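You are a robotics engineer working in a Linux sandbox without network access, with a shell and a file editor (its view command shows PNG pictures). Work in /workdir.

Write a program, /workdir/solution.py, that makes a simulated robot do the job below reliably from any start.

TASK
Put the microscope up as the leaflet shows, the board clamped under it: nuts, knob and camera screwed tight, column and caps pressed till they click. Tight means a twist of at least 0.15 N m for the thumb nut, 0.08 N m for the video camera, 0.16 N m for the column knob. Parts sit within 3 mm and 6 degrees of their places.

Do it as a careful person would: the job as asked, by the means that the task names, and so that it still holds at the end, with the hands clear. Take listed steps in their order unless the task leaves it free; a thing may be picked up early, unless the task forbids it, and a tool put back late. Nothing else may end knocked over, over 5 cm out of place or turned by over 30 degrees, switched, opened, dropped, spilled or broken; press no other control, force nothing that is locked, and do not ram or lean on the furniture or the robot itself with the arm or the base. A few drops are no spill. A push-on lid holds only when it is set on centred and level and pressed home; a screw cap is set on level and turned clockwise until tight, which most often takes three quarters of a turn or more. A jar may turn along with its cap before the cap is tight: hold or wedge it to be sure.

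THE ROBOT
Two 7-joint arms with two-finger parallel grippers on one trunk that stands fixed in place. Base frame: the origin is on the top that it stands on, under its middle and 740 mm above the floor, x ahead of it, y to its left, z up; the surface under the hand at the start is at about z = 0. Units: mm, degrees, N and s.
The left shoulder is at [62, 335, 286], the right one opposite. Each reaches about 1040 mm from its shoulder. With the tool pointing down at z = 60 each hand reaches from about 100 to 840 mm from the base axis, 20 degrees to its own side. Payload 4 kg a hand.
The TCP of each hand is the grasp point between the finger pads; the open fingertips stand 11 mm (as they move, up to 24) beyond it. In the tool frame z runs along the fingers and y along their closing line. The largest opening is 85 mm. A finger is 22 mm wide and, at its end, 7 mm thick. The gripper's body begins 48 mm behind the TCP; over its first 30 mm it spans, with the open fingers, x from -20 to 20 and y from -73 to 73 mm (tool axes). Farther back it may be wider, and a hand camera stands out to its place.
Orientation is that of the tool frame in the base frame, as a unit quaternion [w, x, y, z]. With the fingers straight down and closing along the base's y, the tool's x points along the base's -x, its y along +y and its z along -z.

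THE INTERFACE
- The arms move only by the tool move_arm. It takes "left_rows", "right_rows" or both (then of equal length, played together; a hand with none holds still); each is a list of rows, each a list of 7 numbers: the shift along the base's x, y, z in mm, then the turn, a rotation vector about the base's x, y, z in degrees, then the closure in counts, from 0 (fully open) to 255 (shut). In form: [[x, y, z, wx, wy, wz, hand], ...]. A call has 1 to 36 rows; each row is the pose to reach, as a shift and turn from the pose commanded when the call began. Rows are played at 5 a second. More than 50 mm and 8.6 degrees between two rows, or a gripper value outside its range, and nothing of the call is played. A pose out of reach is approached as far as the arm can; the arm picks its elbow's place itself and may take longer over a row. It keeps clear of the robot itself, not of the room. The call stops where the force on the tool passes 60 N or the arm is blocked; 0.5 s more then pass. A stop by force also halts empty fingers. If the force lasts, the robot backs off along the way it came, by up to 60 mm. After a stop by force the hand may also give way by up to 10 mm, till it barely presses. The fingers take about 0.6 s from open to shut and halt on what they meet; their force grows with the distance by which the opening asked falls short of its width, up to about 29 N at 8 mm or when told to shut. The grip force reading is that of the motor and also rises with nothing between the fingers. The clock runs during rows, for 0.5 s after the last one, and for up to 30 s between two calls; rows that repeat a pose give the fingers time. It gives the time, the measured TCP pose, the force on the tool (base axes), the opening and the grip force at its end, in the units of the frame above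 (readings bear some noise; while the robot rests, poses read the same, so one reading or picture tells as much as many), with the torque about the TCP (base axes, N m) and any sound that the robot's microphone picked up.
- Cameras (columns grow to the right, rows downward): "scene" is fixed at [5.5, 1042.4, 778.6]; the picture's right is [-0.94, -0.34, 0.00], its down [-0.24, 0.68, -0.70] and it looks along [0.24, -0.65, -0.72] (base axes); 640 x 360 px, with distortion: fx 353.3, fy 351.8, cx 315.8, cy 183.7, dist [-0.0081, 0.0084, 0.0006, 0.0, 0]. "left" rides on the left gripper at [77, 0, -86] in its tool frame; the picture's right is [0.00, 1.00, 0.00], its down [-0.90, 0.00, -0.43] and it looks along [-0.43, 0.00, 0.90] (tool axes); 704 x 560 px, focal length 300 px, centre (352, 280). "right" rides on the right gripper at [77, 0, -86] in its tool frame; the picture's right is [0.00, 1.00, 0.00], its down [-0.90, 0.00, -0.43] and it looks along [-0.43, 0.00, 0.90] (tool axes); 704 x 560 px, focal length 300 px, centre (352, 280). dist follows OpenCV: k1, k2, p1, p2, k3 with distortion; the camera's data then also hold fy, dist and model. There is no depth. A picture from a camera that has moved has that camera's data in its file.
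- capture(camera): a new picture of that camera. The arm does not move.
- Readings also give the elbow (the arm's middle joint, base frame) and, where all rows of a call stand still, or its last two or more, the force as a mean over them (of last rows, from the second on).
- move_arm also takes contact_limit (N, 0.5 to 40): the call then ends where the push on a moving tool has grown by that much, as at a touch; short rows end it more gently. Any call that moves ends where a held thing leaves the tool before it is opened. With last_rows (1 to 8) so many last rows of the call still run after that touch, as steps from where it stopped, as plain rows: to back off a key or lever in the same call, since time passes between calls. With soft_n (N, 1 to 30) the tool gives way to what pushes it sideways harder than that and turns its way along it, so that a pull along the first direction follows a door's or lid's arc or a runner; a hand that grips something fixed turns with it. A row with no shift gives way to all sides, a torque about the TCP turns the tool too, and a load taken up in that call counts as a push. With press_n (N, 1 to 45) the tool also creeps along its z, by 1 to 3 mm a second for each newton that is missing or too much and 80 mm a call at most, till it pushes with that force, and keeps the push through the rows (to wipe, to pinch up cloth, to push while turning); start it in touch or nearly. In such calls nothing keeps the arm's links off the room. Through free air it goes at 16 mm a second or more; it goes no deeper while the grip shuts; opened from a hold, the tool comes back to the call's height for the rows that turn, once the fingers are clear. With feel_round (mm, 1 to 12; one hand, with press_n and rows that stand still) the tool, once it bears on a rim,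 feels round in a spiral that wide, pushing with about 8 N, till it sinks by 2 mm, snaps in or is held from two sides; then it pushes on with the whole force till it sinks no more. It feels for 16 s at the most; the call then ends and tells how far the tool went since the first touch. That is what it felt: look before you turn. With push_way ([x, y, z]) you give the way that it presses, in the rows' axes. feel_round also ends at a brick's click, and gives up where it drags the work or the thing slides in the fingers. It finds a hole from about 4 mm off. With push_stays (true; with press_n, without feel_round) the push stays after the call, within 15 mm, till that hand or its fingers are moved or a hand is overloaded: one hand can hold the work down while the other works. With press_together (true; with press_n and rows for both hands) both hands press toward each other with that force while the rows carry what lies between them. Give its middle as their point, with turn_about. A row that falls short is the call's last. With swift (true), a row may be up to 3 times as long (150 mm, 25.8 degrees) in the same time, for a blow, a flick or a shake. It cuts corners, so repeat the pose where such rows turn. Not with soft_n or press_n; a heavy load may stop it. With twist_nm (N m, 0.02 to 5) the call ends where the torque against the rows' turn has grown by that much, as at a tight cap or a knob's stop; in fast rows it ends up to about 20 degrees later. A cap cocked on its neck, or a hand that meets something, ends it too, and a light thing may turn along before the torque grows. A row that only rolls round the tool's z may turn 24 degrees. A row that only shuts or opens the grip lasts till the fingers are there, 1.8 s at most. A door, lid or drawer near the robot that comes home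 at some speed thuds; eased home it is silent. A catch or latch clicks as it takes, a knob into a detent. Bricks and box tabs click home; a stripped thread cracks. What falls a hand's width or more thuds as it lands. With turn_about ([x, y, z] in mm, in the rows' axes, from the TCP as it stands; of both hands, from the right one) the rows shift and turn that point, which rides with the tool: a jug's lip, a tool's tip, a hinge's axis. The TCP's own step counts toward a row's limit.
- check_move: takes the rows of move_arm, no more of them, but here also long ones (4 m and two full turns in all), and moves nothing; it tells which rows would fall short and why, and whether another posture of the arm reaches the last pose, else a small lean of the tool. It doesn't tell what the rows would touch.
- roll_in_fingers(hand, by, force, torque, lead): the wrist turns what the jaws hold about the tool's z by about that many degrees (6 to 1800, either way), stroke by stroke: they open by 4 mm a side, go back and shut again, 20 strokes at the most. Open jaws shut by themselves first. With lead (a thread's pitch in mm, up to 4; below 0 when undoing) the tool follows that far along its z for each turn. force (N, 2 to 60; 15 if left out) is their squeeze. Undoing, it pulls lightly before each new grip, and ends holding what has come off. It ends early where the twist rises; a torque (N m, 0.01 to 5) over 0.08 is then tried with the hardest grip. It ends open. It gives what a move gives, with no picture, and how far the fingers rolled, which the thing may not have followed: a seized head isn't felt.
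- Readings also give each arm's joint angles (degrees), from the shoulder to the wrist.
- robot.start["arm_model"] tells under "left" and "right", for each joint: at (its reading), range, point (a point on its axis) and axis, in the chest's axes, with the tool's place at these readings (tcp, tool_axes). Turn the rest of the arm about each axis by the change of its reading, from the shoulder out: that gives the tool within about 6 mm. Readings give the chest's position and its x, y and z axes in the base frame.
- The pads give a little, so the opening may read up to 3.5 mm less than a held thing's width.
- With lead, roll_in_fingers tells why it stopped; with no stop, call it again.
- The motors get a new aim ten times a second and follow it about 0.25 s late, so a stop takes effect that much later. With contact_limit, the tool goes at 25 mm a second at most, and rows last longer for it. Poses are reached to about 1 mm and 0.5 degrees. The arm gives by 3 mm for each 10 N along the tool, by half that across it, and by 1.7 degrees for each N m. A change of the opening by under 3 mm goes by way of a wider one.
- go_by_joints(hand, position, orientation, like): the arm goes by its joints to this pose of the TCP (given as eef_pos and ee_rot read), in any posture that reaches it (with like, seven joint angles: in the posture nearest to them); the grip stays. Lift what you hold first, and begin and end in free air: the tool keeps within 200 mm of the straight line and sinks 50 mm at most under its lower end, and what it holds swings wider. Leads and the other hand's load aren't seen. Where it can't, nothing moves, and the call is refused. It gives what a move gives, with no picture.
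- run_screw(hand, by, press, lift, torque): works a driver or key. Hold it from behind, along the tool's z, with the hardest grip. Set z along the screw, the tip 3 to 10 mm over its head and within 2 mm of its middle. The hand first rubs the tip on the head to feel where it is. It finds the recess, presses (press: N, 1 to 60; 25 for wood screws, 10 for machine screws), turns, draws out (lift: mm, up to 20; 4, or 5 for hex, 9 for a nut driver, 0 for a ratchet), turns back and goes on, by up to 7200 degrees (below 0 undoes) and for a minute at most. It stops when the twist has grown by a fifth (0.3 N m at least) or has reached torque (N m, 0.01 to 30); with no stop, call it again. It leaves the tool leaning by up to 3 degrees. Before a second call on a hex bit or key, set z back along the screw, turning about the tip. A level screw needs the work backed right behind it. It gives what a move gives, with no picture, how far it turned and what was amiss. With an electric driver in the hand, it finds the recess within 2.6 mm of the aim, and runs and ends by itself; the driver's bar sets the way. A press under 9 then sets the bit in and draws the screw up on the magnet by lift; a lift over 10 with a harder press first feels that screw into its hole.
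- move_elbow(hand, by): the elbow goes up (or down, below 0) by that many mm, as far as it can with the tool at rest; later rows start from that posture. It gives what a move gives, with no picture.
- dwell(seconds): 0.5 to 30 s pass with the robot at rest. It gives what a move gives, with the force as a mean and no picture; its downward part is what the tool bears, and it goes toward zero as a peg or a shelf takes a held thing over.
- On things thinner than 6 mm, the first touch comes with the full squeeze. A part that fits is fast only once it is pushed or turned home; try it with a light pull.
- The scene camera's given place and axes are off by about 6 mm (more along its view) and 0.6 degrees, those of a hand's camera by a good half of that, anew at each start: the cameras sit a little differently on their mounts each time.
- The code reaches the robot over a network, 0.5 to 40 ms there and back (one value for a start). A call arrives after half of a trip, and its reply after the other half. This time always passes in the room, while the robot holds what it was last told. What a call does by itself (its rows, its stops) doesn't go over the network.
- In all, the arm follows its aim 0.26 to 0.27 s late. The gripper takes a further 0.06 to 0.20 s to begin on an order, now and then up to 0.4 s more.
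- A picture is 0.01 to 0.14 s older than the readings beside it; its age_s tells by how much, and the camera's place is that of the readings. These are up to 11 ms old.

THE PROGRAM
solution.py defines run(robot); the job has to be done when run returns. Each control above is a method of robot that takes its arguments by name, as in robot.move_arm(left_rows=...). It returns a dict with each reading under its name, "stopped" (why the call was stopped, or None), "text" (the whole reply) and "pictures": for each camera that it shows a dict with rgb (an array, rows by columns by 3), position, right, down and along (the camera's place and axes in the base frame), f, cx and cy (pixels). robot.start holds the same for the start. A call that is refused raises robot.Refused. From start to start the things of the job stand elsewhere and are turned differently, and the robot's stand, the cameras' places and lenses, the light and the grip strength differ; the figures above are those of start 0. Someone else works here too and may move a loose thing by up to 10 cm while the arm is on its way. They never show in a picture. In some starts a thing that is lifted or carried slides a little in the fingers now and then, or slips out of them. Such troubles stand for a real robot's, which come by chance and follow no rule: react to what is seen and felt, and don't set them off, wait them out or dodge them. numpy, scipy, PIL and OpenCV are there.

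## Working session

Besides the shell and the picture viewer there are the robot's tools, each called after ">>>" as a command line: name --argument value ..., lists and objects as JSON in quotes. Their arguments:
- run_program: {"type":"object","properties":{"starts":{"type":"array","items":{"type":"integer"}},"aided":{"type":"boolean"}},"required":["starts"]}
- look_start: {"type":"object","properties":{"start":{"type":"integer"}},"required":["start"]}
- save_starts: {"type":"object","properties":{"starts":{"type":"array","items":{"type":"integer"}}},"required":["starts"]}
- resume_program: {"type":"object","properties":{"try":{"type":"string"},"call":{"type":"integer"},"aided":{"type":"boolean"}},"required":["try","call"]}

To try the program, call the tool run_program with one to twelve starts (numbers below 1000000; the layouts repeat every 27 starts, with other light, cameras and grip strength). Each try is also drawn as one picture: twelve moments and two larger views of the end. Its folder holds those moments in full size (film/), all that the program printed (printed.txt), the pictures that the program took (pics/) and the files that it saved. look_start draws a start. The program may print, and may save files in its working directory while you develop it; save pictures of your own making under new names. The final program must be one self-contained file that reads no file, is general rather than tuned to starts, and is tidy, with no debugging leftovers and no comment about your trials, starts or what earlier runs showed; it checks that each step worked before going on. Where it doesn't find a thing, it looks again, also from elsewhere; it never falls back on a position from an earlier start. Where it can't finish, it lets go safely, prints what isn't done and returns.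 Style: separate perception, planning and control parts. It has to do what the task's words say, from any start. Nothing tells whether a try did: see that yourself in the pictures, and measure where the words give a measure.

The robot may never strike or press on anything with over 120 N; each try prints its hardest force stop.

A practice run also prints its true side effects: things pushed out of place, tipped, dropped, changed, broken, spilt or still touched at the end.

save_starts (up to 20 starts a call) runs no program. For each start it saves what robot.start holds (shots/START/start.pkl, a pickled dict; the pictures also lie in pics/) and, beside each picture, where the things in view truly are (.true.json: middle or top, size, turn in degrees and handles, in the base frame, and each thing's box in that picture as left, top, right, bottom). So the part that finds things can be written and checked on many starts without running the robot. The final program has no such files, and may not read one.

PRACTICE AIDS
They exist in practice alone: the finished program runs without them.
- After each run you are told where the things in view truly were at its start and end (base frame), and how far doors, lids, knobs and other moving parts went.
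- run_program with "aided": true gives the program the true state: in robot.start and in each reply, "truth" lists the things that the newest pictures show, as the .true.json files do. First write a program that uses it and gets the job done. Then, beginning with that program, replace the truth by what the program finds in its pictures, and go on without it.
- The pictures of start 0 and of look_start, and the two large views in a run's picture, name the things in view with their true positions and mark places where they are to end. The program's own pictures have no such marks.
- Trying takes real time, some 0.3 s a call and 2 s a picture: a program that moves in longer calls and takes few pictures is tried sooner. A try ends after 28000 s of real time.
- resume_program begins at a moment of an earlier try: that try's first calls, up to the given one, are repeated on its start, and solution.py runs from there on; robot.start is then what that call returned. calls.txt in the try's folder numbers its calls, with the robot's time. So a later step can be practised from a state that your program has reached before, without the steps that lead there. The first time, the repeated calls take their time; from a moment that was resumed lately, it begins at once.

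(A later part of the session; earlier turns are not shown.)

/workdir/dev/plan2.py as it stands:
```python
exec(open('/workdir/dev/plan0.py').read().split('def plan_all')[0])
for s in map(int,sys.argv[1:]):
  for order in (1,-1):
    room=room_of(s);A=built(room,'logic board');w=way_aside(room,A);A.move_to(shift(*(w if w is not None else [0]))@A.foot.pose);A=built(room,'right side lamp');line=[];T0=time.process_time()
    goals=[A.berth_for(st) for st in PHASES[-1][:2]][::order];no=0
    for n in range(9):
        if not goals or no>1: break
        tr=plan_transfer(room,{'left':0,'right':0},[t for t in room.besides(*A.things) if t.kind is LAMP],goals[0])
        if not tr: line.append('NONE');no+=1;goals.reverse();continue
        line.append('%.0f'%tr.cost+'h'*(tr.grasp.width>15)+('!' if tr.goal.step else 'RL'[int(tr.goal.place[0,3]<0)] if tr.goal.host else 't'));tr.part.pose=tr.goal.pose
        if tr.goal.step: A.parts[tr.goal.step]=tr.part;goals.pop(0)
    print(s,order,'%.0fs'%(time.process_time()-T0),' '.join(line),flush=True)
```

```bash
cd /workdir && cat src/25_find.py src/30_routes.py
```

```text
def some_of(indices, count):
    return indices[np.linspace(0, len(indices) - 1, min(count, len(indices))).astype(int)]


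class Pattern:
    """What is seen of a thing from one place: points on its edges and faces, in its own frame."""

    def __init__(self, thing, eye, count, screens=()):
        edges = drawn_edges(thing, eye)
        edges = edges[some_of(np.arange(len(edges)), 2 * count)]
        own = np.flatnonzero(unhidden(carry(thing.pose, edges[:, 0]), eye, [thing]))
        bare = own[unhidden(carry(thing.pose, edges[own, 0]), eye, screens)]
        self.edges, self.share = edges[some_of(bare, count)], len(bare) / max(len(own), 1)
        points, normals, colours = thing.kind.skin
        facing = np.sum(unit(carry(inverse(thing.pose), eye) - points) * normals, 1)
        inner = np.flatnonzero((facing > 0.3) & thing.kind.off_edges)
        inner = some_of(inner, 2 * count)
        inner = some_of(inner[unhidden(carry(thing.pose, points[inner]), eye, [thing, *screens])], count)
        self.spots = points[inner]
        self.bounds = np.array([COLOURS[colour] for colour in colours[inner]]).reshape(-1, 2, 3)

    def match(self, poses, view, wary=True):
        """For each pose, how well the view agrees (0 to 1) and what share of the thing it shows.

        If wary, nothing that looks like the table counts."""
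        pixels = view.project(carry(poses, self.edges[:, 0]))
        along = unit(view.project(carry(poses, self.edges[:, 0] + self.edges[:, 1])) - pixels)
        distance = length(poses[..., :3, 3] - view.eye)[..., None]
        found, shown = view.at(view.edges, pixels) / 127, view.at(view.sight, pixels) > distance
        alike = (found[..., 0] * (along[..., 1] ** 2 - along[..., 0] ** 2)
                 - found[..., 1] * 2 * along[..., 0] * along[..., 1])
        edges = np.sum(shown * np.clip(alike, 0, 1) ** 2, -1) / (shown.sum(-1) + 1)
        pixels = view.project(carry(poses, self.spots))
        right = view.agrees(pixels, self.bounds) & ~(wary & view.at(view.table, pixels))
        free = view.at(view.sight, pixels) > distance
        colours = np.sum(free * right, -1) / (free.sum(-1) + 0.5)
        return edges * colours, self.share * shown.sum(-1) / max(len(self.edges), 1)

    def sifted(self, poses, view):
        """Those poses in which a few of the spots mostly have their colour."""
        for spots in (slice(0, None, 9), slice(4, None, 5)):
            pixels = view.project(carry(poses, self.spots[spots]))
            right = view.agrees(pixels, self.bounds[spots]) & ~view.at(view.table, pixels)
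            free = view.at(view.free, pixels)
            poses = poses[np.sum(right * free, 1) > 0.6 * free.sum(1)]
        return poses

    def merit(self, poses, view):
        agreement, share = self.match(poses, view)
        return agreement * np.minimum(share / 0.7, 1.0)


def edge_pixels(view, region):
    """Pixels on the ridges of edges, each twice: with either normal and the colour on that side."""
    rows, columns = np.nonzero(view.ridges & region & (view.free > 0))
    pixels, found = np.c_[columns, rows], view.edges[rows, columns].astype(float)
    normals = spin(heading(found) / 2)[:, :2, 0]
    pixels, normals = np.vstack([pixels, pixels]), np.vstack([normals, -normals])
    return [np.float32(part) for part in (pixels, normals, view.colours_at(pixels + 2.2 * normals))]


def anchors(thing, count):
    """Places round a resting thing's outline from above: a point, the way inward and the colour."""
    eye = thing.centre + 1e5 * Z
    points, ways, first, second = (thing.kind.edges @ thing.pose[:3, :3].T).transpose(1, 0, 2)
    points = points + thing.pose[:3, 3]
    rim = np.flatnonzero(((first[:, 2] > 0.05) != (second[:, 2] > 0.05)) & (np.abs(ways[:, 2]) < 0.2))
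    rim = rim[unhidden(points[rim], eye, [thing])]
    inward = unit(np.cross(ways[rim], Z))
    inward *= -np.sign(np.sum(inward * (first + second)[rim], 1))[:, None]
    outer = unhidden((points[rim] - 2 * inward) * (1, 1, 0), eye, [thing])
    chosen = some_of(np.flatnonzero(outer)[np.argsort(heading(points[rim][outer] - thing.centre))],
                     count + 1)[:count]
    nearest = cKDTree(thing.points).query(points[rim][chosen] + 2 * inward[chosen])[1]
    return list(zip(points[rim][chosen], inward[chosen], thing.kind.skin[2][nearest]))


def apart(poses, merits, kind, count):
    """The indices of the best poses that differ from each other by more than a fit would mend."""
    places, left, chosen = carry(poses, [kind.centre])[:, 0], merits.copy(), []
    while len(chosen) < count and left.max(initial=0) > 0.1:
        chosen.append(left.argmax())
        alike = (poses[chosen[-1]] @ kind.likenesses)[:, :3, :3].reshape(-1, 9)
        aligned = (poses[:, :3, :3].reshape(-1, 9) @ alike.T).max(1) > 2.7
        left[aligned & (length(places - places[chosen[-1]]) < 10)] = 0
    return chosen


def better_half(marks):
    marks = np.sort(marks)
    return marks[(len(marks) - 1) // 2:].sum() / (len(marks) // 2 + 1.2)


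def agreement(thing, views, screens=()):
    """How well the better half of the views that show a thing agree with it; None without any."""
    marks = []
    for view in views:
        if view.shows(thing.points[::7]).mean() > 0.3:
            mark, share = Pattern(thing, view.eye, 80, screens).match(thing.pose, view)
            if share > 0.35:
                marks.append(mark)
    return better_half(marks) if marks else None


def overlap(one, other, filled=True):
    """Whether two things, their holes filled or not, would take up much of the same space."""
    if length(one.centre - other.centre) > one.kind.radius + other.kind.radius:
        return False
    for a, b in ((one, other), (other, one)):
        points = carry(inverse(b.pose) @ a.pose, a.kind.skin[0][::3] - a.kind.skin[1][::3])
        inside = [solid.depth_of(points, filled) > 1 for solid in b.kind.solids]
        if np.any(inside, 0).mean() > 0.12:
            return True
    return False


class Finder:
    """Finds things that lie on the table, wherever the views show them."""

    def __init__(self, views, table, anywhere=False):
        self.views, self.table, self.ridges = views, table, []
        for view in views:
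            by_table = cv2.dilate(view.table.view(np.uint8), np.ones((61, 61))) > 0
            self.ridges.append(edge_pixels(view, by_table | anywhere))

    def pass_over(self, thing):
        """Leaves a thing's own edges out of further searches."""
        for k, (view, ridge) in enumerate(zip(self.views, self.ridges)):
            kept = view.at(view.mask_of(carry(thing.pose, thing.kind.corners), 3), ridge[0]) == 0
            self.ridges[k] = [part[kept] for part in ridge]

    def keep_to(self, place, reach):
        """Leaves out the edges whose rays pass farther than that from a place."""
        for k, (view, ridge) in enumerate(zip(self.views, self.ridges)):
            kept = length(np.cross(unit(view.rays(ridge[0])), place - view.eye)) < reach
            self.ridges[k] = [part[kept] for part in ridge]

    def guesses_in(self, view, ridge, resting, marks, pattern):
        """The poses in which one of the marks on a thing's outline falls on an edge of its colour."""
        pixels, normals, colours = ridge
        guesses, merits = [], []
        for point, inward, colour in marks:
            kept = has_colour(colours, np.array(COLOURS[colour]))
            places = view.on_level(pixels[kept], point[2])
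            along = view.on_level(pixels[kept] + normals[kept, ::-1] * (1, -1), point[2]) - places
            kept = (length(places - view.eye) < 2 * view.eye[2]) & (self.table.depth_of(places) > -30)
            poses = spin(heading(along[kept]) - 90 - heading(inward))
            poses[:, :3, 3] = places[kept]
            guesses.append(pattern.sifted(poses @ (shift(*-point) @ resting.pose), view))
            merits.append(pattern.merit(guesses[-1], view))
        poses = np.concatenate(guesses)
        return poses[apart(poses, np.concatenate(merits), resting.kind, 5)]

    def guesses(self, resting):
        """Poses of a thing that rests in one way, with the merit of each in all the views."""
        marks, pattern = anchors(resting, 8), Pattern(resting, resting.centre + 1e5 * Z, 36)
        poses = np.concatenate([self.guesses_in(view, ridge, resting, marks, pattern)
                                for view, ridge in zip(self.views, self.ridges)])
        matches = np.array([pattern.match(poses, view) for view in self.views])
        return poses, np.array([better_half(marks[shares > 0.5]) for marks, shares in matches.T])

    def candidates(self, kind, count, known, rests):
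        """Roughly placed things of a kind where none of the known ones is, the likeliest first."""
        found = [self.guesses(Thing(kind, rest)) for rest in rests]
        poses, merits = (np.concatenate(part) for part in zip(*found))
        things = [Thing(kind, pose) for pose in poses[apart(poses, merits, kind, 3 * count)]]
        return [thing for thing in things if not any(overlap(thing, other) for other in known)][:count]

    def find(self, kind, count, known, rests=None):
        """The best things of a kind with their agreements."""
        marks, chosen = {}, []
        for thing in self.candidates(kind, 4 * count, known, rests or kind.usual_rests):
            views = best_views(thing, self.views, 7)
            fit([thing], views, ON_TABLE, (30, 15, 6, 3) if kind is LEAFLET else (6, 3), screens=known)
            if kind.found_lying:
                fit([thing], views, LEANING, (3, 2), screens=known)
            marks[thing] = agreement(thing, views, known) or 0.0
        for thing in sorted(marks, key=marks.get, reverse=True):
            if not any(overlap(thing, other) for other in known + chosen):
                chosen.append(thing)
        return [(thing, marks[thing]) for thing in chosen]


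def best_views(thing, views, count):
    """The nearest views that show most of a thing."""
    points = thing.points[::7]
    showing = [view for view in views if view.shows(points).mean() > 0.4]
    return sorted(showing or views, key=lambda view: length(view.eye - thing.centre))[:count]


CONVINCING = 0.4


def find_kit(views, table):
    """All that is laid out, as far as the hand cameras' views show it; calibrates those cameras."""
    sets = {camera: [view for view in views if view.camera is camera]
            for camera in dict.fromkeys(view.camera for view in views)}
    for camera, own in sets.items():
        finder, landmarks = Finder(own, table), []
        for kind in (FOOT, STAGE, BRACKET, LENS_ARM, BOARD, VIDEO, SPACER, NUT):
            landmarks += [thing for thing, mark in finder.find(kind, LAID_OUT[kind], landmarks)[:LAID_OUT[kind]]
                          if mark > 0.6 * CONVINCING]
        calibrate(camera, own, landmarks)
    finder, things = Finder([view for view in views if view.camera.calibrated] or views, table), []
    for kind, count in LAID_OUT.items():
        found = finder.find(kind, count, things)
        for thing in [thing for thing, mark in found[:count] if mark > CONVINCING]:
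            things.append(thing)
            if kind is not FULL_RACK:
                finder.pass_over(thing)
    for camera, own in sets.items():
        calibrate(camera, own, [thing for thing in things
                                if thing.kind is not LEAFLET and not thing.kind.found_lying])
    return things


def find_clutter(views, table, things):
    """Points on whatever else stands on the table: the space through which no view sees it."""
    cells = lattice(*(np.arange(low, high, 8.0) for low, high in zip(table.low + 20, table.high - 10)))
    cells = cells @ table.axes.T
    known = np.concatenate([thing.points for thing in things])
    cells = cells[cKDTree(known[known[:, 2] < 110, :2]).query(cells[:, :2])[0] > 22]
    cells = cells[np.sum([view.shows(cells) for view in views], 0) > 1]
    bare = [cv2.dilate(view.table.view(np.uint8), np.ones((9, 9))) & view.free for view in views]
    layers = []
    for height in np.arange(14, 280, 10.0):
        cells[:, 2] = height
        cells = cells[~np.any([view.at(mask, view.project(cells)) for view, mask in zip(views, bare)], 0)]
        layers.append(cells.copy())
    return np.concatenate(layers)


# ======================================================================================
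# Planning
# ======================================================================================

ROOMY = 25.0                # more room than this is no better
SCANT = 2.0                 # the least room through which the arm is moved at speed
LOOKING_HEIGHT = 345.0
ABOVE_ALL = 295.0           # nothing on the table is taller
NO_LOAD = np.zeros((0, 4))
PARKED = np.array([[swing, 0.0, 0.0, 80.0, 0.0, 100.0, 0.0] for swing in (-110, -135, -160)])


@dataclass
class Room:
    """What is known of the robot's surroundings."""
    table: Table
    things: list
    clutter: np.ndarray = field(default_factory=lambda: np.zeros((0, 3)))
    surveyed: bool = False
    mishaps: list = field(default_factory=list)     # tool poses that were aimed for in vain

    def besides(self, *things):
        return [thing for thing in self.things if thing not in things]

    def points(self, without=()):
        return np.concatenate([self.clutter] + [thing.points for thing in self.besides(*without)])


class Obstacles:
    """What one arm has to keep clear of.

    The pads are taken to stay above a floor, so that nothing lower is in their way."""

    def __init__(self, room, hand, other_joints=PARKED[0], without=()):
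        self.hand, self.table, self.mishaps = hand, room.table, room.mishaps
        self.level = 0.0 if room.surveyed else ABOVE_ALL
        self.other = whole_arm_balls(OTHER[hand], other_joints)
        points = room.points(without)
        self.above = cache(lambda floor: cKDTree(points[points[:, 2] > floor - 0.2],
                                                 compact_nodes=False, balanced_tree=False))

    def room_for_balls(self, middles, radii, tree):
        """The least room round the balls of each row."""
        room = np.minimum(self.table.room_to_walls(middles, radii), ROOMY)
        for group in (radii <= 12, radii > 12):
            if group.any():
                nearest = tree.query(middles[:, group], distance_upper_bound=radii[group].max() + ROOMY)[0]
                room[:, group] = np.minimum(room[:, group], nearest - radii[group])
        return room.min(1)

    def room_for_hand(self, tools, opening, load=NO_LOAD, floor=0.0):
        """The room round the hand. That round the pads counts more, as their place is surer."""
        balls = np.vstack([hand_balls(round(opening)), load])
        middles, radii = carry(tools, balls[:, :3]), balls[:, 3]
        pad = radii < PAD_THICKNESS * 0.7
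        return np.min([3 * self.room_for_balls(middles[:, pad], radii[pad], self.above(round(floor, 1))) - 1.5,
                       self.room_for_balls(middles[:, ~pad], radii[~pad], self.above(0.0)),
                       (middles[:, ~pad, 2] - radii[~pad]).min(1) - self.level], 0)

    def room_for_arm(self, joints, opening, load=NO_LOAD, tools=None, floor=0.0):
        tools = chain(self.hand, joints)[2] if tools is None else tools
        links = link_middles(self.hand, joints)[:, 3:]
        radii = np.full(links.shape[1], ARM_RADIUS)
        return np.min([self.room_for_hand(tools, opening, load, floor),
                       self.room_for_balls(links, radii, self.above(0.0)),
                       self.room_to_robot(tools, links)], 0)

    def room_to_robot(self, tools, links):
        """The room beyond the distance that the robot keeps from its other arm and its bases."""
        hand = carry(tools, [(0, 0, 0), (50, 0, -100), (30, 0, -200), (0, 0, -300)])
        bulk = np.concatenate([links, hand], 1)
        to_other = length(bulk[:, :, None] - self.other[:, :3]) - self.other[:, 3] - 65
        axis = carry(tools, [(0, 0, 0), (0, 0, -48), (0, 0, -100)])[:, :, None]
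        off = np.maximum(axis - list(SHOULDER.values()), (-np.inf, -np.inf, 0))
        to_bases = length(off).min(2) - (84, 96, 106)
        return np.minimum(to_other.min((1, 2)), 3 * to_bases.min(1))


def raised(hand, joints, height):
    """The posture with the tool at least that high, drawn in as far as that needs."""
    _, wrist, tool = chain(hand, joints)
    rise = max(0.0, height - tool[2, 3])
    way = wrist + rise * Z - SHOULDER[hand]
    reach = min(length(way[:2]), np.sqrt(max(720.0 ** 2 - way[2] ** 2, 1.0)))
    pull = unit(way[:2]) * reach - way[:2] if rise else (0, 0)
    return posture(hand, shift(*pull, rise) @ tool, is_flipped(joints)) if rise else joints


def tucked(start, end):
    """Two postures between which the hand swings high up and close to the arm's own axis."""
    roll = np.copysign(90.0, start[6] + end[6])
    return [np.array([joints[0], -22.0, 0.0, 92.0, 0.0, 104.0, roll]) for joints in (start, end)]


def folded(start, end, share):
    """A posture between two others in which a straight wrist doesn't reach far out."""
    swing = start[0] + share * (end[0] - start[0])
    return np.r_[swing, -25.0, 0.0, 130.0, (start + end)[4:] * (0.5, 0.0, 0.5)]


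class Router:
    """Finds ways for an arm from one posture to another."""

    def __init__(self, obstacles, start, end, opening, load=NO_LOAD):
        self.obstacles, self.hand, self.opening, self.load = obstacles, obstacles.hand, opening, load
        self.start, self.end = start, end
        self.end_places, self.end_rooms = self.survey(np.array([start, end]))

    def survey(self, joints):
        """The tool's place and the room round the arm in each posture."""
        tools = chain(self.hand, joints)[2]
        room = self.obstacles.room_for_arm(joints, self.opening, self.load, tools)
        return tools[:, :3, 3], np.minimum(room, tools[:, 2, 3] - 25 - self.obstacles.level)

    def tightest(self, stops):
        """The least room on a way, of the places that have less than is wanted there."""
        if slack(np.array(stops)).min() < min(0.0, slack(self.start).min(), slack(self.end).min()):
            return -np.inf
        places, room = self.survey(np.concatenate([between(a, b, 3.0) for a, b in zip(stops, stops[1:])]))
        wanted = self.end_rooms - 1.5 + 0.1 * length(places[:, None] - self.end_places)
        return room[room < wanted.min(1, initial=18.0)].min(initial=np.inf)

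    def ways_out(self, joints):
        """The best few ways that lead aside from a posture and then up."""
        tool = chain(self.hand, joints)[2]
        asides = [shift(*reach * way[:2], 35) @ tool
                  for reach in (50, 120) for way in spin(np.arange(0, 360, 45))[:, 0]]
        asides = posture(self.hand, np.array(asides), is_flipped(joints))
        asides = [joints] + [aside for aside in asides if self.tightest([joints, aside]) > SCANT]
        ways = [max(([aside, raised(self.hand, aside, height)] for aside in asides),
                    key=lambda way: self.tightest([joints, *way])) for height in (190, 310, 430)]
        return [way for way in ways if self.tightest([joints, *way]) > SCANT]

    def detours(self):
        """Series of postures that might lead from the start to the end, the low and plain ones first."""
        over = [[raised(self.hand, joints, height) for joints in (self.start, self.end)]
                for height in (130, 190, 250, 310, 370, 430)]
        if is_flipped(self.start) != is_flipped(self.end):
            for (up, down), share in itertools.product(over[2:], (0.5, 0.0, 1.0)):
                yield [up, folded(up, down, share), down]
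        yield from [[], *over]
        yield from ([up, *tucked(up, down), down] for up, down in over[1::2])
        for up, down in itertools.product(self.ways_out(self.start), self.ways_out(self.end)):
            first, last = tucked(up[-1], down[-1])
            middles = [[], [first, last], [folded(up[-1], down[-1], 0.5)]]
            if is_flipped(self.start) != is_flipped(self.end):
                middles += [[first, last, folded(last, down[-1], 1.0)],
                            [folded(up[-1], first, 0.0), first, last]]
            for middle in middles:
                yield up + middle + down[::-1]

    def route(self, skipped=0):
        """The postures of the first roomy way, or else of the least tight; None if there is none."""
        best_room, best = SCANT, None
        for detour in itertools.islice(self.detours(), skipped, None):
            stops = [self.start, *detour, self.end]
            if len(self.load) and len({is_flipped(joints) for joints in stops}) > 1:
                continue
            room = self.tightest(stops)
            if room > best_room:
                best_room, best = room, stops
            if room == np.inf:
                break
        return best and straightened(self.hand, best)


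def straightened(hand, stops):
    """The stops after the first, with more wherever the tool would stray far from a line."""
    route = []
    for start, end in zip(stops, stops[1:]):
        if np.abs(end - start).max() > 0.05:
            track = chain(hand, np.linspace(start, end, 9))[2][:, :3, 3]
            strays = (length(track - np.linspace(track[0], track[-1], 9)).max() > 100
                      or np.abs(end - start).max() > 130 or track[:, 2].min() < track[[0, -1], 2].min() - 30)
            route += straightened(hand, [start, (start + end) / 2, end]) if strays else [end]
    return route


def postures_round(hand, place, height):
    """For each of four sides, postures from which the camera sees a place; the best first."""
    outward = heading(place - SHOULDER[hand])
    return [posture(hand, np.array([
        shift(*place) @ spin(outward) @ spin(-lean, 1) @ spin(side + aside) @ DOWN
        @ shift(0.36 * above - 46, 0, -above)
        for above in (height, height + 90, height + 200) for lean in (0, 25, -20) for aside in (0, 25, -25)]))
        for side in (45, 135, 225, 315)]


def survey_postures(hand, offset):
    """Postures on two rings round an arm, from which its camera sees all within its reach."""
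    stops = [(265, 0, swing) for swing in np.arange(-90, 91, 45) + 45 * offset]
    stops += [(535, 12, swing) for swing in np.arange(100, -81, -20) + 20 * offset]
    tools = np.array([shift(*SHOULDER[hand][:2]) @ spin(SIDE[hand] * swing)
                      @ shift(reach, 0, LOOKING_HEIGHT) @ spin(180 - tilt, 1) @ spin(180)
                      for reach, tilt, swing in stops])
    return posture(hand, tools)
```

```bash
cd /workdir && for b in 029 030 034 035; do for d in runs/${b}_start*; do echo "${d##*/}: $(grep -B1 -E "slipped" $d/log.txt | grep -v '^--' | sed -E 's/^   #([0-9]+) ([0-9]+) .*/t\2/; s/.*: the (.*) slipped.*/\1;/' | tr '\n' ' ') drops: $(grep -c DROP $d/log.txt) $(tail -1 $d/log.txt | cut -c1-12)"; done; done; ./tr 035
```

```text
029_start14:  drops: 0 END t 322 cp
029_start15:  drops: 0 END t 313 cp
029_start16:  drops: 0 END t 2159 c
029_start17:  drops: 0   PLAN right
029_start18:  drops: 0 END t 4318 c
029_start19:  drops: 0 END t 2030 c
029_start20: t178 stage plate; t472 logic board;  drops: 0 END t 835 cp
029_start21:  drops: 0 END t 59 cpu
029_start22:  drops: 0 END t 1816 c
029_start25:  drops: 0 END t 861 cp
030_start108:  drops: 0 END t 2169 c
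030_start109:  drops: 0 END t 1819 c
030_start110:  drops: 0 END t 2126 c
030_start111:  drops: 0 END t 3 cpu 
030_start112:  drops: 0 END t 2580 c
030_start113:  drops: 0 END t 2543 c
030_start114:  drops: 0 END t 2017 c
030_start116:  drops: 0 END t 433 cp
030_start117: t365 board clamp; t1264 column;  drops: 0 END t 2567 c
030_start118:  drops: 0 END t 2362 c
034_start223: t264 stage plate;  drops: 0 END t 2973 c
034_start227:  drops: 0 END t 2359 c
034_start228:  drops: 0 END t 2113 c
034_start229:  drops: 0 END t 3046 c
034_start230: t1325 screen bracket;  drops: 0 END t 2364 c
034_start231: t397 thumb nut; t1381 column; t1514 column;  drops: 0 END t 2921 c
034_start233: t143 stage plate; t1290 column;  drops: 0 END t 2859 c
034_start239:  drops: 0 END t 3130 c
034_start240:  drops: 0 END t 1078 c
034_start242: t185 stage plate; t1409 column spacer;  drops: 0 END t 2340 c
035_start227:  drops: 0 END t 3180 c
035_start297:  drops: 0 END t 3541 c
035_start298:  drops: 0 END t 2196 c
035_start299: t1094 column spacer;  drops: 0 END t 2700 c
035_start300:  drops: 0 END t 2194 c
035_start317: t1205 lens arm;  drops: 0 END t 3782 c
035_start318:  drops: 0 END t 2284 c
035_start319:  drops: 0 END t 2164 c
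035_start320:  drops: 0 END t 2183 c
035_start322:  drops: 0 END t 1470 c
start227: right side lamp: the side lamp doesn't come free|right side lamp: the part is neither to be seen nor to be felt where it was|
start297: right side lamp: the part isn't to be seen in its place|right side lamp: the part doesn't go into its place|left side lamp: no hand can bring the part to its place|screen: the part lies differently than it was seen|screen: the screen doesn't come free|2 left side lamp: no hand can bring the part to its place|
start298: column: the left arm has no clear way|zoom lens: the part lies differently than it was seen|screen: the screen doesn't come free|
start299: lower spacer: the column spacer slipped out of the fingers|lower spacer: the part doesn't go into its place|
start300: 
start317: lens arm: the lens arm slipped out of the fingers|screen: the part doesn't sit in its place|screen: the part isn't to be seen in its place|5 screen: no hand can bring the part to its place|
start318: 
start319: left thumb nut: the fingers didn't get hold of the part|left thumb nut: the part lies differently than it was seen|left side lamp: the fingers didn't get hold of the part|
start320: 
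start322: 7 column knob: the column knob doesn't come free|
```

```bash
cd /workdir && pkill -f plan2.py; tail -5 /tmp/plan2.txt; TMAX=3500 ./mk && rm -rf /tmp/src_before37 && cp -r src /tmp/src_before37
```

```text
23 -1 12s 7! NONE NONE
24 1 64s 34t 21L 12L 6! 24ht 13L 4!
24 -1 39s 21t 13L 4! NONE NONE
25 1 11s 15R 7! 14t 9!
25 -1 13s 12t 8! 15R 7!
```

>>> run_program --starts '[320,322,418,416,405,425,429,411,413,423]'

```text
start 320: the program ran to its end; ended at 2847 s after 1777 calls; force stops 0; side effects: none; picture: runs/037_start320/film.png
truly, at the start (base frame, mm): microscope foot middle [251.0, 432.0, 20.0], turned -169.0 degrees; stage plate middle [179.0, 608.0, 6.0], turned 79.0 degrees; logic board middle [270.0, 702.0, 15.0], turned -95.0 degrees; board clamp middle [249.0, 904.0, 5.0], turned -166.0 degrees; column spacer middle [167.0, 747.0, 12.0], turned 159.0 degrees; board clamp middle [353.0, 899.0, 5.0], turned -119.0 degrees; column spacer middle [53.0, 797.0, 12.0], turned -74.0 degrees; ring light middle [180.0, 280.0, 12.0], turned -92.0 degrees; lens arm middle [250.0, 192.0, 15.0], turned -90.0 degrees; zoom lens middle [231.0, 124.0, 38.0], turned 176.0 degrees; screen bracket middle [337.0, 226.0, 10.0], turned -88.0 degrees; small screen middle [416.0, 152.0, 55.0], turned -93.0 degrees; side lamp middle [431.0, 503.0, 8.0], turned 50.0 degrees; thumb nut middle [388.0, 605.0, 7.0], turned -74.0 degrees; dimmer cap middle [3.0, 638.0, 8.0], turned -167.0 degrees; thumb nut middle [282.0, 801.0, 7.0], turned -20.0 degrees
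truly, at the end (base frame, mm): microscope foot middle [266.0, 438.0, 20.0], turned -171.0 degrees; stage plate middle [264.0, 453.0, 20.0], turned 9.0 degrees; logic board middle [264.0, 453.0, 25.0], turned -171.0 degrees; board clamp middle [226.0, 446.0, 27.0], turned -171.0 degrees; column spacer middle [275.0, 383.0, 56.0], turned 8.0 degrees; column spacer middle [275.0, 383.0, 134.0], turned -171.0 degrees; ring light middle [268.0, 426.0, 80.0], turned -172.0 degrees; lens arm middle [269.0, 422.0, 106.0], turned -172.0 degrees; zoom lens middle [264.0, 453.0, 111.0], turned -84.0 degrees; screen bracket middle [226.0, 376.0, 155.0], turned -172.0 degrees; small screen middle [185.0, 371.0, 195.0], turned -171.0 degrees; side lamp middle [196.0, 442.0, 51.0], turned -171.0 degrees; side lamp middle [332.0, 463.0, 51.0], turned 9.0 degrees; thumb nut middle [222.0, 446.0, 38.0], turned -89.0 degrees; dimmer cap middle [186.0, 483.0, 22.0], turned -179.0 degrees; thumb nut middle [305.0, 459.0, 38.0], turned -90.0 degrees
The microscope is put up. END t 2847 cpu 157 mb 273

start 322: the program ran to its end; ended at 2356 s after 1185 calls; force stops 0; side effects: none; picture: runs/037_start322/film.png
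truly, at the start (base frame, mm): microscope foot middle [220.0, -41.0, 20.0], turned 6.0 degrees; stage plate middle [140.0, 100.0, 6.0], turned 0.0 degrees; logic board middle [253.0, 159.0, 15.0], turned -111.0 degrees; board clamp middle [357.0, -190.0, 5.0], turned 34.0 degrees; column spacer middle [276.0, 269.0, 12.0], turned -57.0 degrees; board clamp middle [240.0, 401.0, 5.0], turned -20.0 degrees; column spacer middle [431.0, 304.0, 12.0], turned -102.0 degrees; ring light middle [269.0, -210.0, 12.0], turned 14.0 degrees; lens arm middle [235.0, -496.0, 15.0], turned 164.0 degrees; zoom lens middle [189.0, -340.0, 38.0], turned -163.0 degrees; screen bracket middle [403.0, -65.0, 10.0], turned -141.0 degrees; small screen middle [477.0, -410.0, 55.0], turned -90.0 degrees; side lamp middle [348.0, -383.0, 8.0], turned -15.0 degrees; side lamp middle [611.0, -361.0, 9.0], turned -119.0 degrees; thumb nut middle [486.0, 271.0, 7.0], turned 135.0 degrees; thumb nut middle [333.0, 217.0, 7.0], turned -126.0 degrees
truly, at the end (base frame, mm): microscope foot middle [220.0, -41.0, 20.0], turned 6.0 degrees; stage plate middle [222.0, -56.0, 20.0], turned 6.0 degrees; logic board middle [222.0, -56.0, 25.0], turned 6.0 degrees; board clamp middle [260.0, -51.0, 27.0], turned 6.0 degrees; column spacer middle [214.0, 14.0, 56.0], turned -174.0 degrees; board clamp middle [184.0, -59.0, 27.0], turned -174.0 degrees; column spacer middle [214.0, 14.0, 134.0], turned -174.0 degrees; ring light middle [219.0, -29.0, 80.0], turned 6.0 degrees; lens arm middle [218.0, -26.0, 106.0], turned 6.0 degrees; zoom lens middle [222.0, -56.0, 111.0], turned 171.0 degrees; screen bracket middle [263.0, 19.0, 155.0], turned 6.0 degrees; small screen middle [303.0, 22.0,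 195.0], turned 7.0 degrees; side lamp middle [290.0, -49.0, 51.0], turned 6.0 degrees; side lamp middle [153.0, -63.0, 51.0], turned -174.0 degrees; thumb nut middle [263.0, -51.0, 38.0], turned 55.0 degrees; dimmer cap middle [298.0, -90.0, 22.0], turned -41.0 degrees
The microscope is put up. END t 2356 cpu 155 mb 303

start 418: the program ran to its end; ended at 2837 s after 1534 calls; force stops 0; side effects: none; picture: runs/037_start418/film.png
truly, at the start (base frame, mm): microscope foot middle [178.0, 11.0, 20.0], turned 1.0 degrees; stage plate middle [321.0, 269.0, 6.0], turned 170.0 degrees; logic board middle [217.0, 241.0, 15.0], turned -91.0 degrees; board clamp middle [362.0, 182.0, 5.0], turned 54.0 degrees; column spacer middle [97.0, 184.0, 12.0], turned 68.0 degrees; board clamp middle [228.0, 160.0, 5.0], turned -88.0 degrees; ring light middle [152.0, -291.0, 12.0], turned 5.0 degrees; lens arm middle [222.0, -157.0, 15.0], turned -82.0 degrees; zoom lens middle [285.0, -336.0, 38.0], turned 62.0 degrees; screen bracket middle [324.0, -159.0, 10.0], turned 95.0 degrees; small screen middle [427.0, -360.0, 55.0], turned -90.0 degrees; side lamp middle [494.0, -410.0, 8.0], turned 172.0 degrees; side lamp middle [412.0, -207.0, 11.0], turned -93.0 degrees; thumb nut middle [372.0, 33.0, 7.0], turned -157.0 degrees; dimmer cap middle [478.0, 266.0, 8.0], turned 87.0 degrees; thumb nut middle [465.0, 399.0, 7.0], turned 99.0 degrees
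truly, at the end (base frame, mm): microscope foot middle [178.0, 12.0, 20.0], turned 1.0 degrees; stage plate middle [180.0, -3.0, 20.0], turned -179.0 degrees; logic board middle [179.0, -4.0, 25.0], turned 1.0 degrees; board clamp middle [141.0, -4.0, 27.0], turned -179.0 degrees; column spacer middle [177.0, 67.0, 56.0], turned -178.0 degrees; board clamp middle [218.0, -2.0, 27.0], turned 1.0 degrees; column spacer middle [177.0, 67.0, 134.0], turned -178.0 degrees; ring light middle [178.0, 25.0, 79.0], turned 2.0 degrees; lens arm middle [178.0, 28.0, 106.0], turned 2.0 degrees; zoom lens middle [179.0, -2.0, 111.0], turned -131.0 degrees; screen bracket middle [226.0, 68.0, 155.0], turned 1.0 degrees; small screen middle [267.0, 69.0, 195.0], turned 2.0 degrees; side lamp middle [248.0, -1.0, 51.0], turned 1.0 degrees; side lamp middle [110.0, -4.0, 51.0], turned -179.0 degrees; thumb nut middle [221.0, -2.0, 38.0], turned -171.0 degrees; dimmer cap middle [252.0, -43.0, 22.0], turned 32.0 degrees
The microscope is put up. END t 2838 cpu 204 mb 268

start 416: the program ran to its end; ended at 2171 s after 1158 calls; force stops 0; side effects: none; picture: runs/037_start416/film.png
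truly, at the start (base frame, mm): microscope foot middle [285.0, -80.0, 20.0], turned -90.0 degrees; stage plate middle [360.0, 405.0, 6.0], turned -89.0 degrees; logic board middle [348.0, 295.0, 15.0], turned -92.0 degrees; board clamp middle [475.0, -133.0, 5.0], turned 89.0 degrees; column spacer middle [535.0, 230.0, 12.0], turned -44.0 degrees; board clamp middle [398.0, 2.0, 5.0], turned -167.0 degrees; column spacer middle [453.0, -15.0, 12.0], turned 74.0 degrees; ring light middle [54.0, -151.0, 12.0], turned -140.0 degrees; lens arm middle [205.0, -395.0, 15.0], turned 98.0 degrees; zoom lens middle [249.0, -492.0, 38.0], turned 171.0 degrees; screen bracket middle [390.0, -334.0, 10.0], turned -88.0 degrees; small screen middle [474.0, -408.0, 55.0], turned -89.0 degrees; side lamp middle [402.0, -140.0, 8.0], turned 69.0 degrees; side lamp middle [190.0, -228.0, 8.0], turned 87.0 degrees; thumb nut middle [319.0, 223.0, 7.0], turned 79.0 degrees; dimmer cap middle [157.0, -175.0, 8.0], turned 133.0 degrees
truly, at the end (base frame, mm): microscope foot middle [285.0, -78.0, 20.0], turned -90.0 degrees; stage plate middle [270.0, -79.0, 20.0], turned 90.0 degrees; logic board middle [270.0, -79.0, 25.0], turned -90.0 degrees; board clamp middle [270.0, -40.0, 27.0], turned 90.0 degrees; column spacer middle [340.0, -78.0, 56.0], turned 90.0 degrees; board clamp middle [270.0, -117.0, 27.0], turned -89.0 degrees; column spacer middle [340.0, -78.0, 134.0], turned 90.0 degrees; ring light middle [298.0, -78.0, 80.0], turned -90.0 degrees; lens arm middle [301.0, -78.0, 106.0], turned -90.0 degrees; zoom lens middle [270.0, -78.0, 111.0], turned 155.0 degrees; screen bracket middle [340.0, -127.0, 155.0], turned -90.0 degrees; small screen middle [474.0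, -408.0, 55.0], turned -89.0 degrees; side lamp middle [402.0, -140.0, 8.0], turned 69.0 degrees; side lamp middle [401.0, 120.0, 7.0], turned 1.0 degrees; thumb nut middle [270.0, -36.0, 38.0], turned 34.0 degrees; dimmer cap middle [229.0, -151.0, 22.0], turned 102.0 degrees
== right side lamp call 1158 t 2171 cpu END t 2171 cpu 198 mb 284

start 405: the program ran to its end; ended at 3493 s after 1570 calls; force stops 0; side effects: none; picture: runs/037_start405/film.png
truly, at the start (base frame, mm): microscope foot middle [308.0, 325.0, 20.0], turned -88.0 degrees; stage plate middle [462.0, 434.0, 6.0], turned -79.0 degrees; logic board middle [310.0, 616.0, 15.0], turned -103.0 degrees; board clamp middle [106.0, 454.0, 5.0], turned 111.0 degrees; column spacer middle [365.0, 513.0, 12.0], turned -51.0 degrees; board clamp middle [243.0, 482.0, 5.0], turned -58.0 degrees; column spacer middle [152.0, 667.0, 12.0], turned 135.0 degrees; ring light middle [285.0, 141.0, 12.0], turned 22.0 degrees; lens arm middle [154.0, -110.0, 15.0], turned -70.0 degrees; zoom lens middle [178.0, 191.0, 38.0], turned -157.0 degrees; screen bracket middle [406.0, 66.0, 10.0], turned -96.0 degrees; small screen middle [472.0, -19.0, 55.0], turned -90.0 degrees; side lamp middle [246.0, 0.0, 8.0], turned 6.0 degrees; side lamp middle [548.0, 32.0, 8.0], turned 25.0 degrees; thumb nut middle [236.0, 783.0, 7.0], turned -12.0 degrees; dimmer cap middle [153.0, 279.0, 8.0], turned 154.0 degrees
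truly, at the end (base frame, mm): microscope foot middle [311.0, 325.0, 20.0], turned -87.0 degrees; stage plate middle [296.0, 325.0, 20.0], turned 92.0 degrees; column spacer middle [366.0, 328.0, 134.0], turned -88.0 degrees; column spacer middle [366.0, 328.0, 56.0], turned 92.0 degrees; ring light middle [323.0, 326.0, 79.0], turned -88.0 degrees; lens arm middle [326.0, 326.0, 106.0], turned -88.0 degrees; zoom lens middle [296.0, 325.0, 111.0], turned 147.0 degrees; screen bracket middle [368.0, 279.0, 155.0], turned -88.0 degrees; small screen middle [472.0, -19.0, 55.0], turned -90.0 degrees; side lamp middle [299.0, 256.0, 51.0], turned -87.0 degrees; side lamp middle [300.0, 401.0, 33.0], turned -54.0 degrees; thumb nut middle [298.0, 283.0, 38.0], turned 148.0 degrees; dimmer cap middle [257.0, 251.0, 22.0], turned -177.0 degrees; thumb nut middle [294.0, 366.0, 38.0], turned 71.0 degrees; dimmer cap middle [251.0, 394.0, 22.0], turned -98.0 degrees; column middle [366.0, 328.0, 95.0], turned -88.0 degrees
Not done: left side lamp, screen. END t 3494 cpu 583 mb 500

start 425: the program ran to its end; ended at 2269 s after 1219 calls; force stops 0; side effects: none; picture: runs/037_start425/film.png
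truly, at the start (base frame, mm): microscope foot middle [226.0, 230.0, 20.0], turned 105.0 degrees; stage plate middle [146.0, 422.0, 6.0], turned 86.0 degrees; logic board middle [174.0, 569.0, 15.0], turned -78.0 degrees; board clamp middle [303.0, 660.0, 5.0], turned -55.0 degrees; column spacer middle [395.0, 645.0, 12.0], turned -23.0 degrees; board clamp middle [383.0, 348.0, 5.0], turned -155.0 degrees; column spacer middle [278.0, 558.0, 12.0], turned 60.0 degrees; ring light middle [173.0, 21.0, 12.0], turned -61.0 degrees; lens arm middle [161.0, -110.0, 15.0], turned 81.0 degrees; zoom lens middle [320.0, -154.0, 38.0], turned 26.0 degrees; screen bracket middle [387.0, 50.0, 10.0], turned -93.0 degrees; small screen middle [468.0, -82.0, 55.0], turned -85.0 degrees; side lamp middle [597.0, -72.0, 9.0], turned -122.0 degrees; side lamp middle [449.0, 258.0, 8.0], turned -166.0 degrees; thumb nut middle [305.0, 415.0, 7.0], turned -70.0 degrees; dimmer cap middle [238.0, 432.0, 8.0], turned -160.0 degrees
truly, at the end (base frame, mm): microscope foot middle [226.0, 230.0, 20.0], turned 105.0 degrees; stage plate middle [241.0, 234.0, 20.0], turned -75.0 degrees; logic board middle [241.0, 234.0, 25.0], turned 105.0 degrees; board clamp middle [250.0, 197.0, 27.0], turned -75.0 degrees; column spacer middle [173.0, 216.0, 134.0], turned -75.0 degrees; ring light middle [214.0, 227.0, 79.0], turned 105.0 degrees; lens arm middle [212.0, 226.0, 106.0], turned 105.0 degrees; zoom lens middle [241.0, 235.0, 111.0], turned 35.0 degrees; screen bracket middle [161.0, 263.0, 155.0], turned 105.0 degrees; small screen middle [151.0, 302.0, 196.0], turned 105.0 degrees; side lamp middle [259.0, 167.0, 51.0], turned -75.0 degrees; side lamp middle [223.0, 301.0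, 51.0], turned 105.0 degrees; thumb nut middle [230.0, 275.0, 38.0], turned 78.0 degrees; dimmer cap middle [300.0, 175.0, 22.0], turned -87.0 degrees; thumb nut middle [252.0, 193.0, 38.0], turned 142.0 degrees; dimmer cap middle [263.0, 314.0, 22.0], turned -158.0 degrees
The microscope is put up. END t 2269 cpu 138 mb 300

start 429: the program ran to its end; ended at 2625 s after 1362 calls; force stops 0; side effects: none; picture: runs/037_start429/film.png
truly, at the start (base frame, mm): microscope foot middle [285.0, 420.0, 20.0], turned -90.0 degrees; stage plate middle [118.0, 538.0, 6.0], turned 80.0 degrees; logic board middle [179.0, 785.0, 15.0], turned -80.0 degrees; board clamp middle [188.0, 596.0, 5.0], turned -1.0 degrees; column spacer middle [348.0, 584.0, 12.0], turned 61.0 degrees; board clamp middle [342.0, 884.0, 5.0], turned 45.0 degrees; column spacer middle [541.0, 819.0, 12.0], turned -112.0 degrees; ring light middle [155.0, 210.0, 12.0], turned -80.0 degrees; lens arm middle [276.0, 20.0, 15.0], turned 101.0 degrees; zoom lens middle [159.0, 354.0, 38.0], turned 160.0 degrees; screen bracket middle [333.0, 237.0, 10.0], turned 4.0 degrees; small screen middle [477.0, 90.0, 55.0], turned -90.0 degrees; side lamp middle [507.0, 109.0, 13.0], turned -167.0 degrees; side lamp middle [557.0, 135.0, 8.0], turned 175.0 degrees; thumb nut middle [537.0, 692.0, 7.0], turned 154.0 degrees; dimmer cap middle [359.0, 778.0, 8.0], turned 167.0 degrees
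truly, at the end (base frame, mm): microscope foot middle [286.0, 420.0, 20.0], turned -90.0 degrees; stage plate middle [271.0, 421.0, 20.0], turned 90.0 degrees; logic board middle [271.0, 421.0, 25.0], turned -90.0 degrees; board clamp middle [271.0, 458.0, 27.0], turned 90.0 degrees; column spacer middle [341.0, 420.0, 56.0], turned 90.0 degrees; board clamp middle [271.0, 381.0, 27.0], turned -90.0 degrees; column spacer middle [341.0, 420.0, 134.0], turned -90.0 degrees; ring light middle [298.0, 420.0, 80.0], turned -90.0 degrees; lens arm middle [301.0, 420.0, 106.0], turned -90.0 degrees; zoom lens middle [270.0, 420.0, 111.0], turned 73.0 degrees; screen bracket middle [341.0, 371.0, 155.0], turned -90.0 degrees; small screen middle [340.0, 331.0, 195.0], turned -90.0 degrees; side lamp middle [271.0, 489.0, 51.0], turned 90.0 degrees; side lamp middle [270.0, 351.0, 51.0], turned -90.0 degrees; thumb nut middle [271.0, 462.0, 38.0], turned 129.0 degrees; dimmer cap middle [229.0, 348.0, 22.0], turned 113.0 degrees
The microscope is put up. END t 2625 cpu 390 mb 299

start 411: the program ran to its end; ended at 2170 s after 1172 calls; force stops 0; side effects: none; picture: runs/037_start411/film.png
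truly, at the start (base frame, mm): microscope foot middle [202.0, -75.0, 20.0], turned -129.0 degrees; stage plate middle [208.0, 124.0, 6.0], turned 173.0 degrees; logic board middle [265.0, 214.0, 15.0], turned -96.0 degrees; board clamp middle [456.0, -91.0, 5.0], turned 61.0 degrees; column spacer middle [80.0, 194.0, 12.0], turned 65.0 degrees; board clamp middle [454.0, -24.0, 5.0], turned 43.0 degrees; column spacer middle [244.0, 369.0, 12.0], turned -84.0 degrees; ring light middle [253.0, -252.0, 12.0], turned -98.0 degrees; lens arm middle [286.0, -350.0, 15.0], turned -90.0 degrees; zoom lens middle [361.0, -517.0, 38.0], turned -176.0 degrees; screen bracket middle [384.0, -329.0, 10.0], turned -89.0 degrees; small screen middle [463.0, -418.0, 55.0], turned -90.0 degrees; side lamp middle [361.0, -456.0, 8.0], turned -66.0 degrees; side lamp middle [275.0, -434.0, 8.0], turned 17.0 degrees; thumb nut middle [519.0, 332.0, 7.0], turned -68.0 degrees; dimmer cap middle [357.0, -73.0, 8.0], turned -70.0 degrees
truly, at the end (base frame, mm): microscope foot middle [201.0, -75.0, 20.0], turned -129.0 degrees; stage plate middle [189.0, -65.0, 20.0], turned -129.0 degrees; logic board middle [189.0, -65.0, 25.0], turned -129.0 degrees; board clamp middle [213.0, -36.0, 27.0], turned 51.0 degrees; column spacer middle [244.0, -109.0, 56.0], turned 51.0 degrees; board clamp middle [166.0, -95.0, 27.0], turned -129.0 degrees; column spacer middle [244.0, -109.0, 134.0], turned -129.0 degrees; ring light middle [211.0, -82.0, 80.0], turned -129.0 degrees; lens arm middle [213.0, -84.0, 106.0], turned -129.0 degrees; zoom lens middle [190.0, -65.0, 111.0], turned -7.0 degrees; screen bracket middle [213.0, -147.0, 155.0], turned -129.0 degrees; small screen middle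 [188.0, -179.0, 195.0], turned -128.0 degrees; side lamp middle [147.0, -119.0, 51.0], turned -129.0 degrees; side lamp middle [232.0, -11.0, 51.0], turned 51.0 degrees; thumb nut middle [163.0, -98.0, 38.0], turned -179.0 degrees; dimmer cap middle [112.0, -95.0, 22.0], turned -44.0 degrees
The microscope is put up. END t 2170 cpu 135 mb 367

start 413: the program ran to its end; ended at 2232 s after 1234 calls; force stops 0; side effects: none; picture: runs/037_start413/film.png
truly, at the start (base frame, mm): microscope foot middle [221.0, -46.0, 20.0], turned 73.0 degrees; stage plate middle [255.0, 199.0, 6.0], turned 8.0 degrees; logic board middle [236.0, 341.0, 15.0], turned -59.0 degrees; board clamp middle [60.0, 251.0, 5.0], turned 104.0 degrees; column spacer middle [533.0, 332.0, 12.0], turned 133.0 degrees; board clamp middle [468.0, 366.0, 5.0], turned 44.0 degrees; column spacer middle [428.0, 12.0, 12.0], turned 178.0 degrees; ring light middle [283.0, -215.0, 12.0], turned -90.0 degrees; lens arm middle [287.0, -290.0, 15.0], turned -97.0 degrees; zoom lens middle [237.0, -433.0, 38.0], turned 93.0 degrees; screen bracket middle [635.0, -346.0, 10.0], turned -90.0 degrees; small screen middle [475.0, -276.0, 55.0], turned -89.0 degrees; side lamp middle [175.0, -305.0, 9.0], turned 122.0 degrees; side lamp middle [382.0, -178.0, 8.0], turned 174.0 degrees; thumb nut middle [367.0, 3.0, 7.0], turned -176.0 degrees; dimmer cap middle [82.0, 9.0, 8.0], turned -106.0 degrees
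truly, at the end (base frame, mm): microscope foot middle [220.0, -46.0, 20.0], turned 73.0 degrees; stage plate middle [234.0, -51.0, 20.0], turned 73.0 degrees; logic board middle [234.0, -51.0, 25.0], turned 73.0 degrees; board clamp middle [221.0, -94.0, 27.0], turned 73.0 degrees; column spacer middle [168.0, -30.0, 134.0], turned 73.0 degrees; board clamp middle [246.0, -13.0, 27.0], turned 73.0 degrees; column spacer middle [168.0, -30.0, 56.0], turned -107.0 degrees; ring light middle [209.0, -43.0, 80.0], turned 73.0 degrees; lens arm middle [206.0, -42.0, 106.0], turned 73.0 degrees; zoom lens middle [235.0, -51.0, 111.0], turned 125.0 degrees; screen bracket middle [182.0, 17.0, 155.0], turned 73.0 degrees; small screen middle [194.0, 55.0, 195.0], turned 72.0 degrees; side lamp middle [215.0, -117.0, 51.0], turned -107.0 degrees; side lamp middle [255.0, 15.0, 51.0], turned 73.0 degrees; thumb nut middle [247.0, -10.0, 38.0], turned 179.0 degrees; dimmer cap middle [254.0, -132.0, 22.0], turned -169.0 degrees
The microscope is put up. END t 2232 cpu 110 mb 272

start 423: the program ran to its end; ended at 1187 s after 706 calls; force stops 0; side effects: none; picture: runs/037_start423/film.png
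truly, at the start (base frame, mm): microscope foot middle [307.0, 235.0, 20.0], turned -91.0 degrees; stage plate middle [450.0, 306.0, 6.0], turned -68.0 degrees; logic board middle [316.0, 547.0, 15.0], turned -114.0 degrees; column spacer middle [546.0, 551.0, 12.0], turned -34.0 degrees; board clamp middle [117.0, 410.0, 5.0], turned 71.0 degrees; column spacer middle [458.0, 632.0, 12.0], turned -180.0 degrees; ring light middle [128.0, 100.0, 12.0], turned -86.0 degrees; lens arm middle [122.0, -62.0, 15.0], turned -124.0 degrees; zoom lens middle [119.0, -225.0, 38.0], turned 179.0 degrees; screen bracket middle [357.0, 44.0, 10.0], turned -70.0 degrees; small screen middle [471.0, -118.0, 55.0], turned -90.0 degrees; side lamp middle [435.0, 31.0, 8.0], turned -154.0 degrees; side lamp middle [460.0, 142.0, 8.0], turned 44.0 degrees; thumb nut middle [165.0, 275.0, 7.0], turned -112.0 degrees; dimmer cap middle [154.0, 339.0, 8.0], turned -157.0 degrees; thumb nut middle [391.0, 553.0, 7.0], turned -118.0 degrees
truly, at the end (base frame, mm): microscope foot middle [306.0, 236.0, 20.0], turned -91.0 degrees; stage plate middle [292.0, 235.0, 20.0], turned -91.0 degrees; logic board middle [292.0, 236.0, 25.0], turned -91.0 degrees; board clamp middle [291.0, 197.0, 27.0], turned -91.0 degrees; column spacer middle [546.0, 551.0, 12.0], turned -34.0 degrees; board clamp middle [292.0, 274.0, 27.0], turned 89.0 degrees; column spacer middle [458.0, 632.0, 12.0], turned -180.0 degrees; ring light middle [128.0, 100.0, 12.0], turned -86.0 degrees; lens arm middle [122.0, -62.0, 15.0], turned -124.0 degrees; screen bracket middle [357.0, 44.0, 10.0], turned -70.0 degrees; small screen middle [471.0, -118.0, 55.0], turned -90.0 degrees; side lamp middle [435.0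, 31.0, 8.0], turned -154.0 degrees; side lamp middle [460.0, 142.0, 8.0], turned 44.0 degrees; thumb nut middle [292.0, 278.0, 38.0], turned -89.0 degrees; dimmer cap middle [154.0, 339.0, 8.0], turned -157.0 degrees; thumb nut middle [290.0, 194.0, 38.0], turned 151.0 degrees
== left dimmer cap call 697 t 1186 cpu 7 END t 1186 cpu 75 mb 287
```

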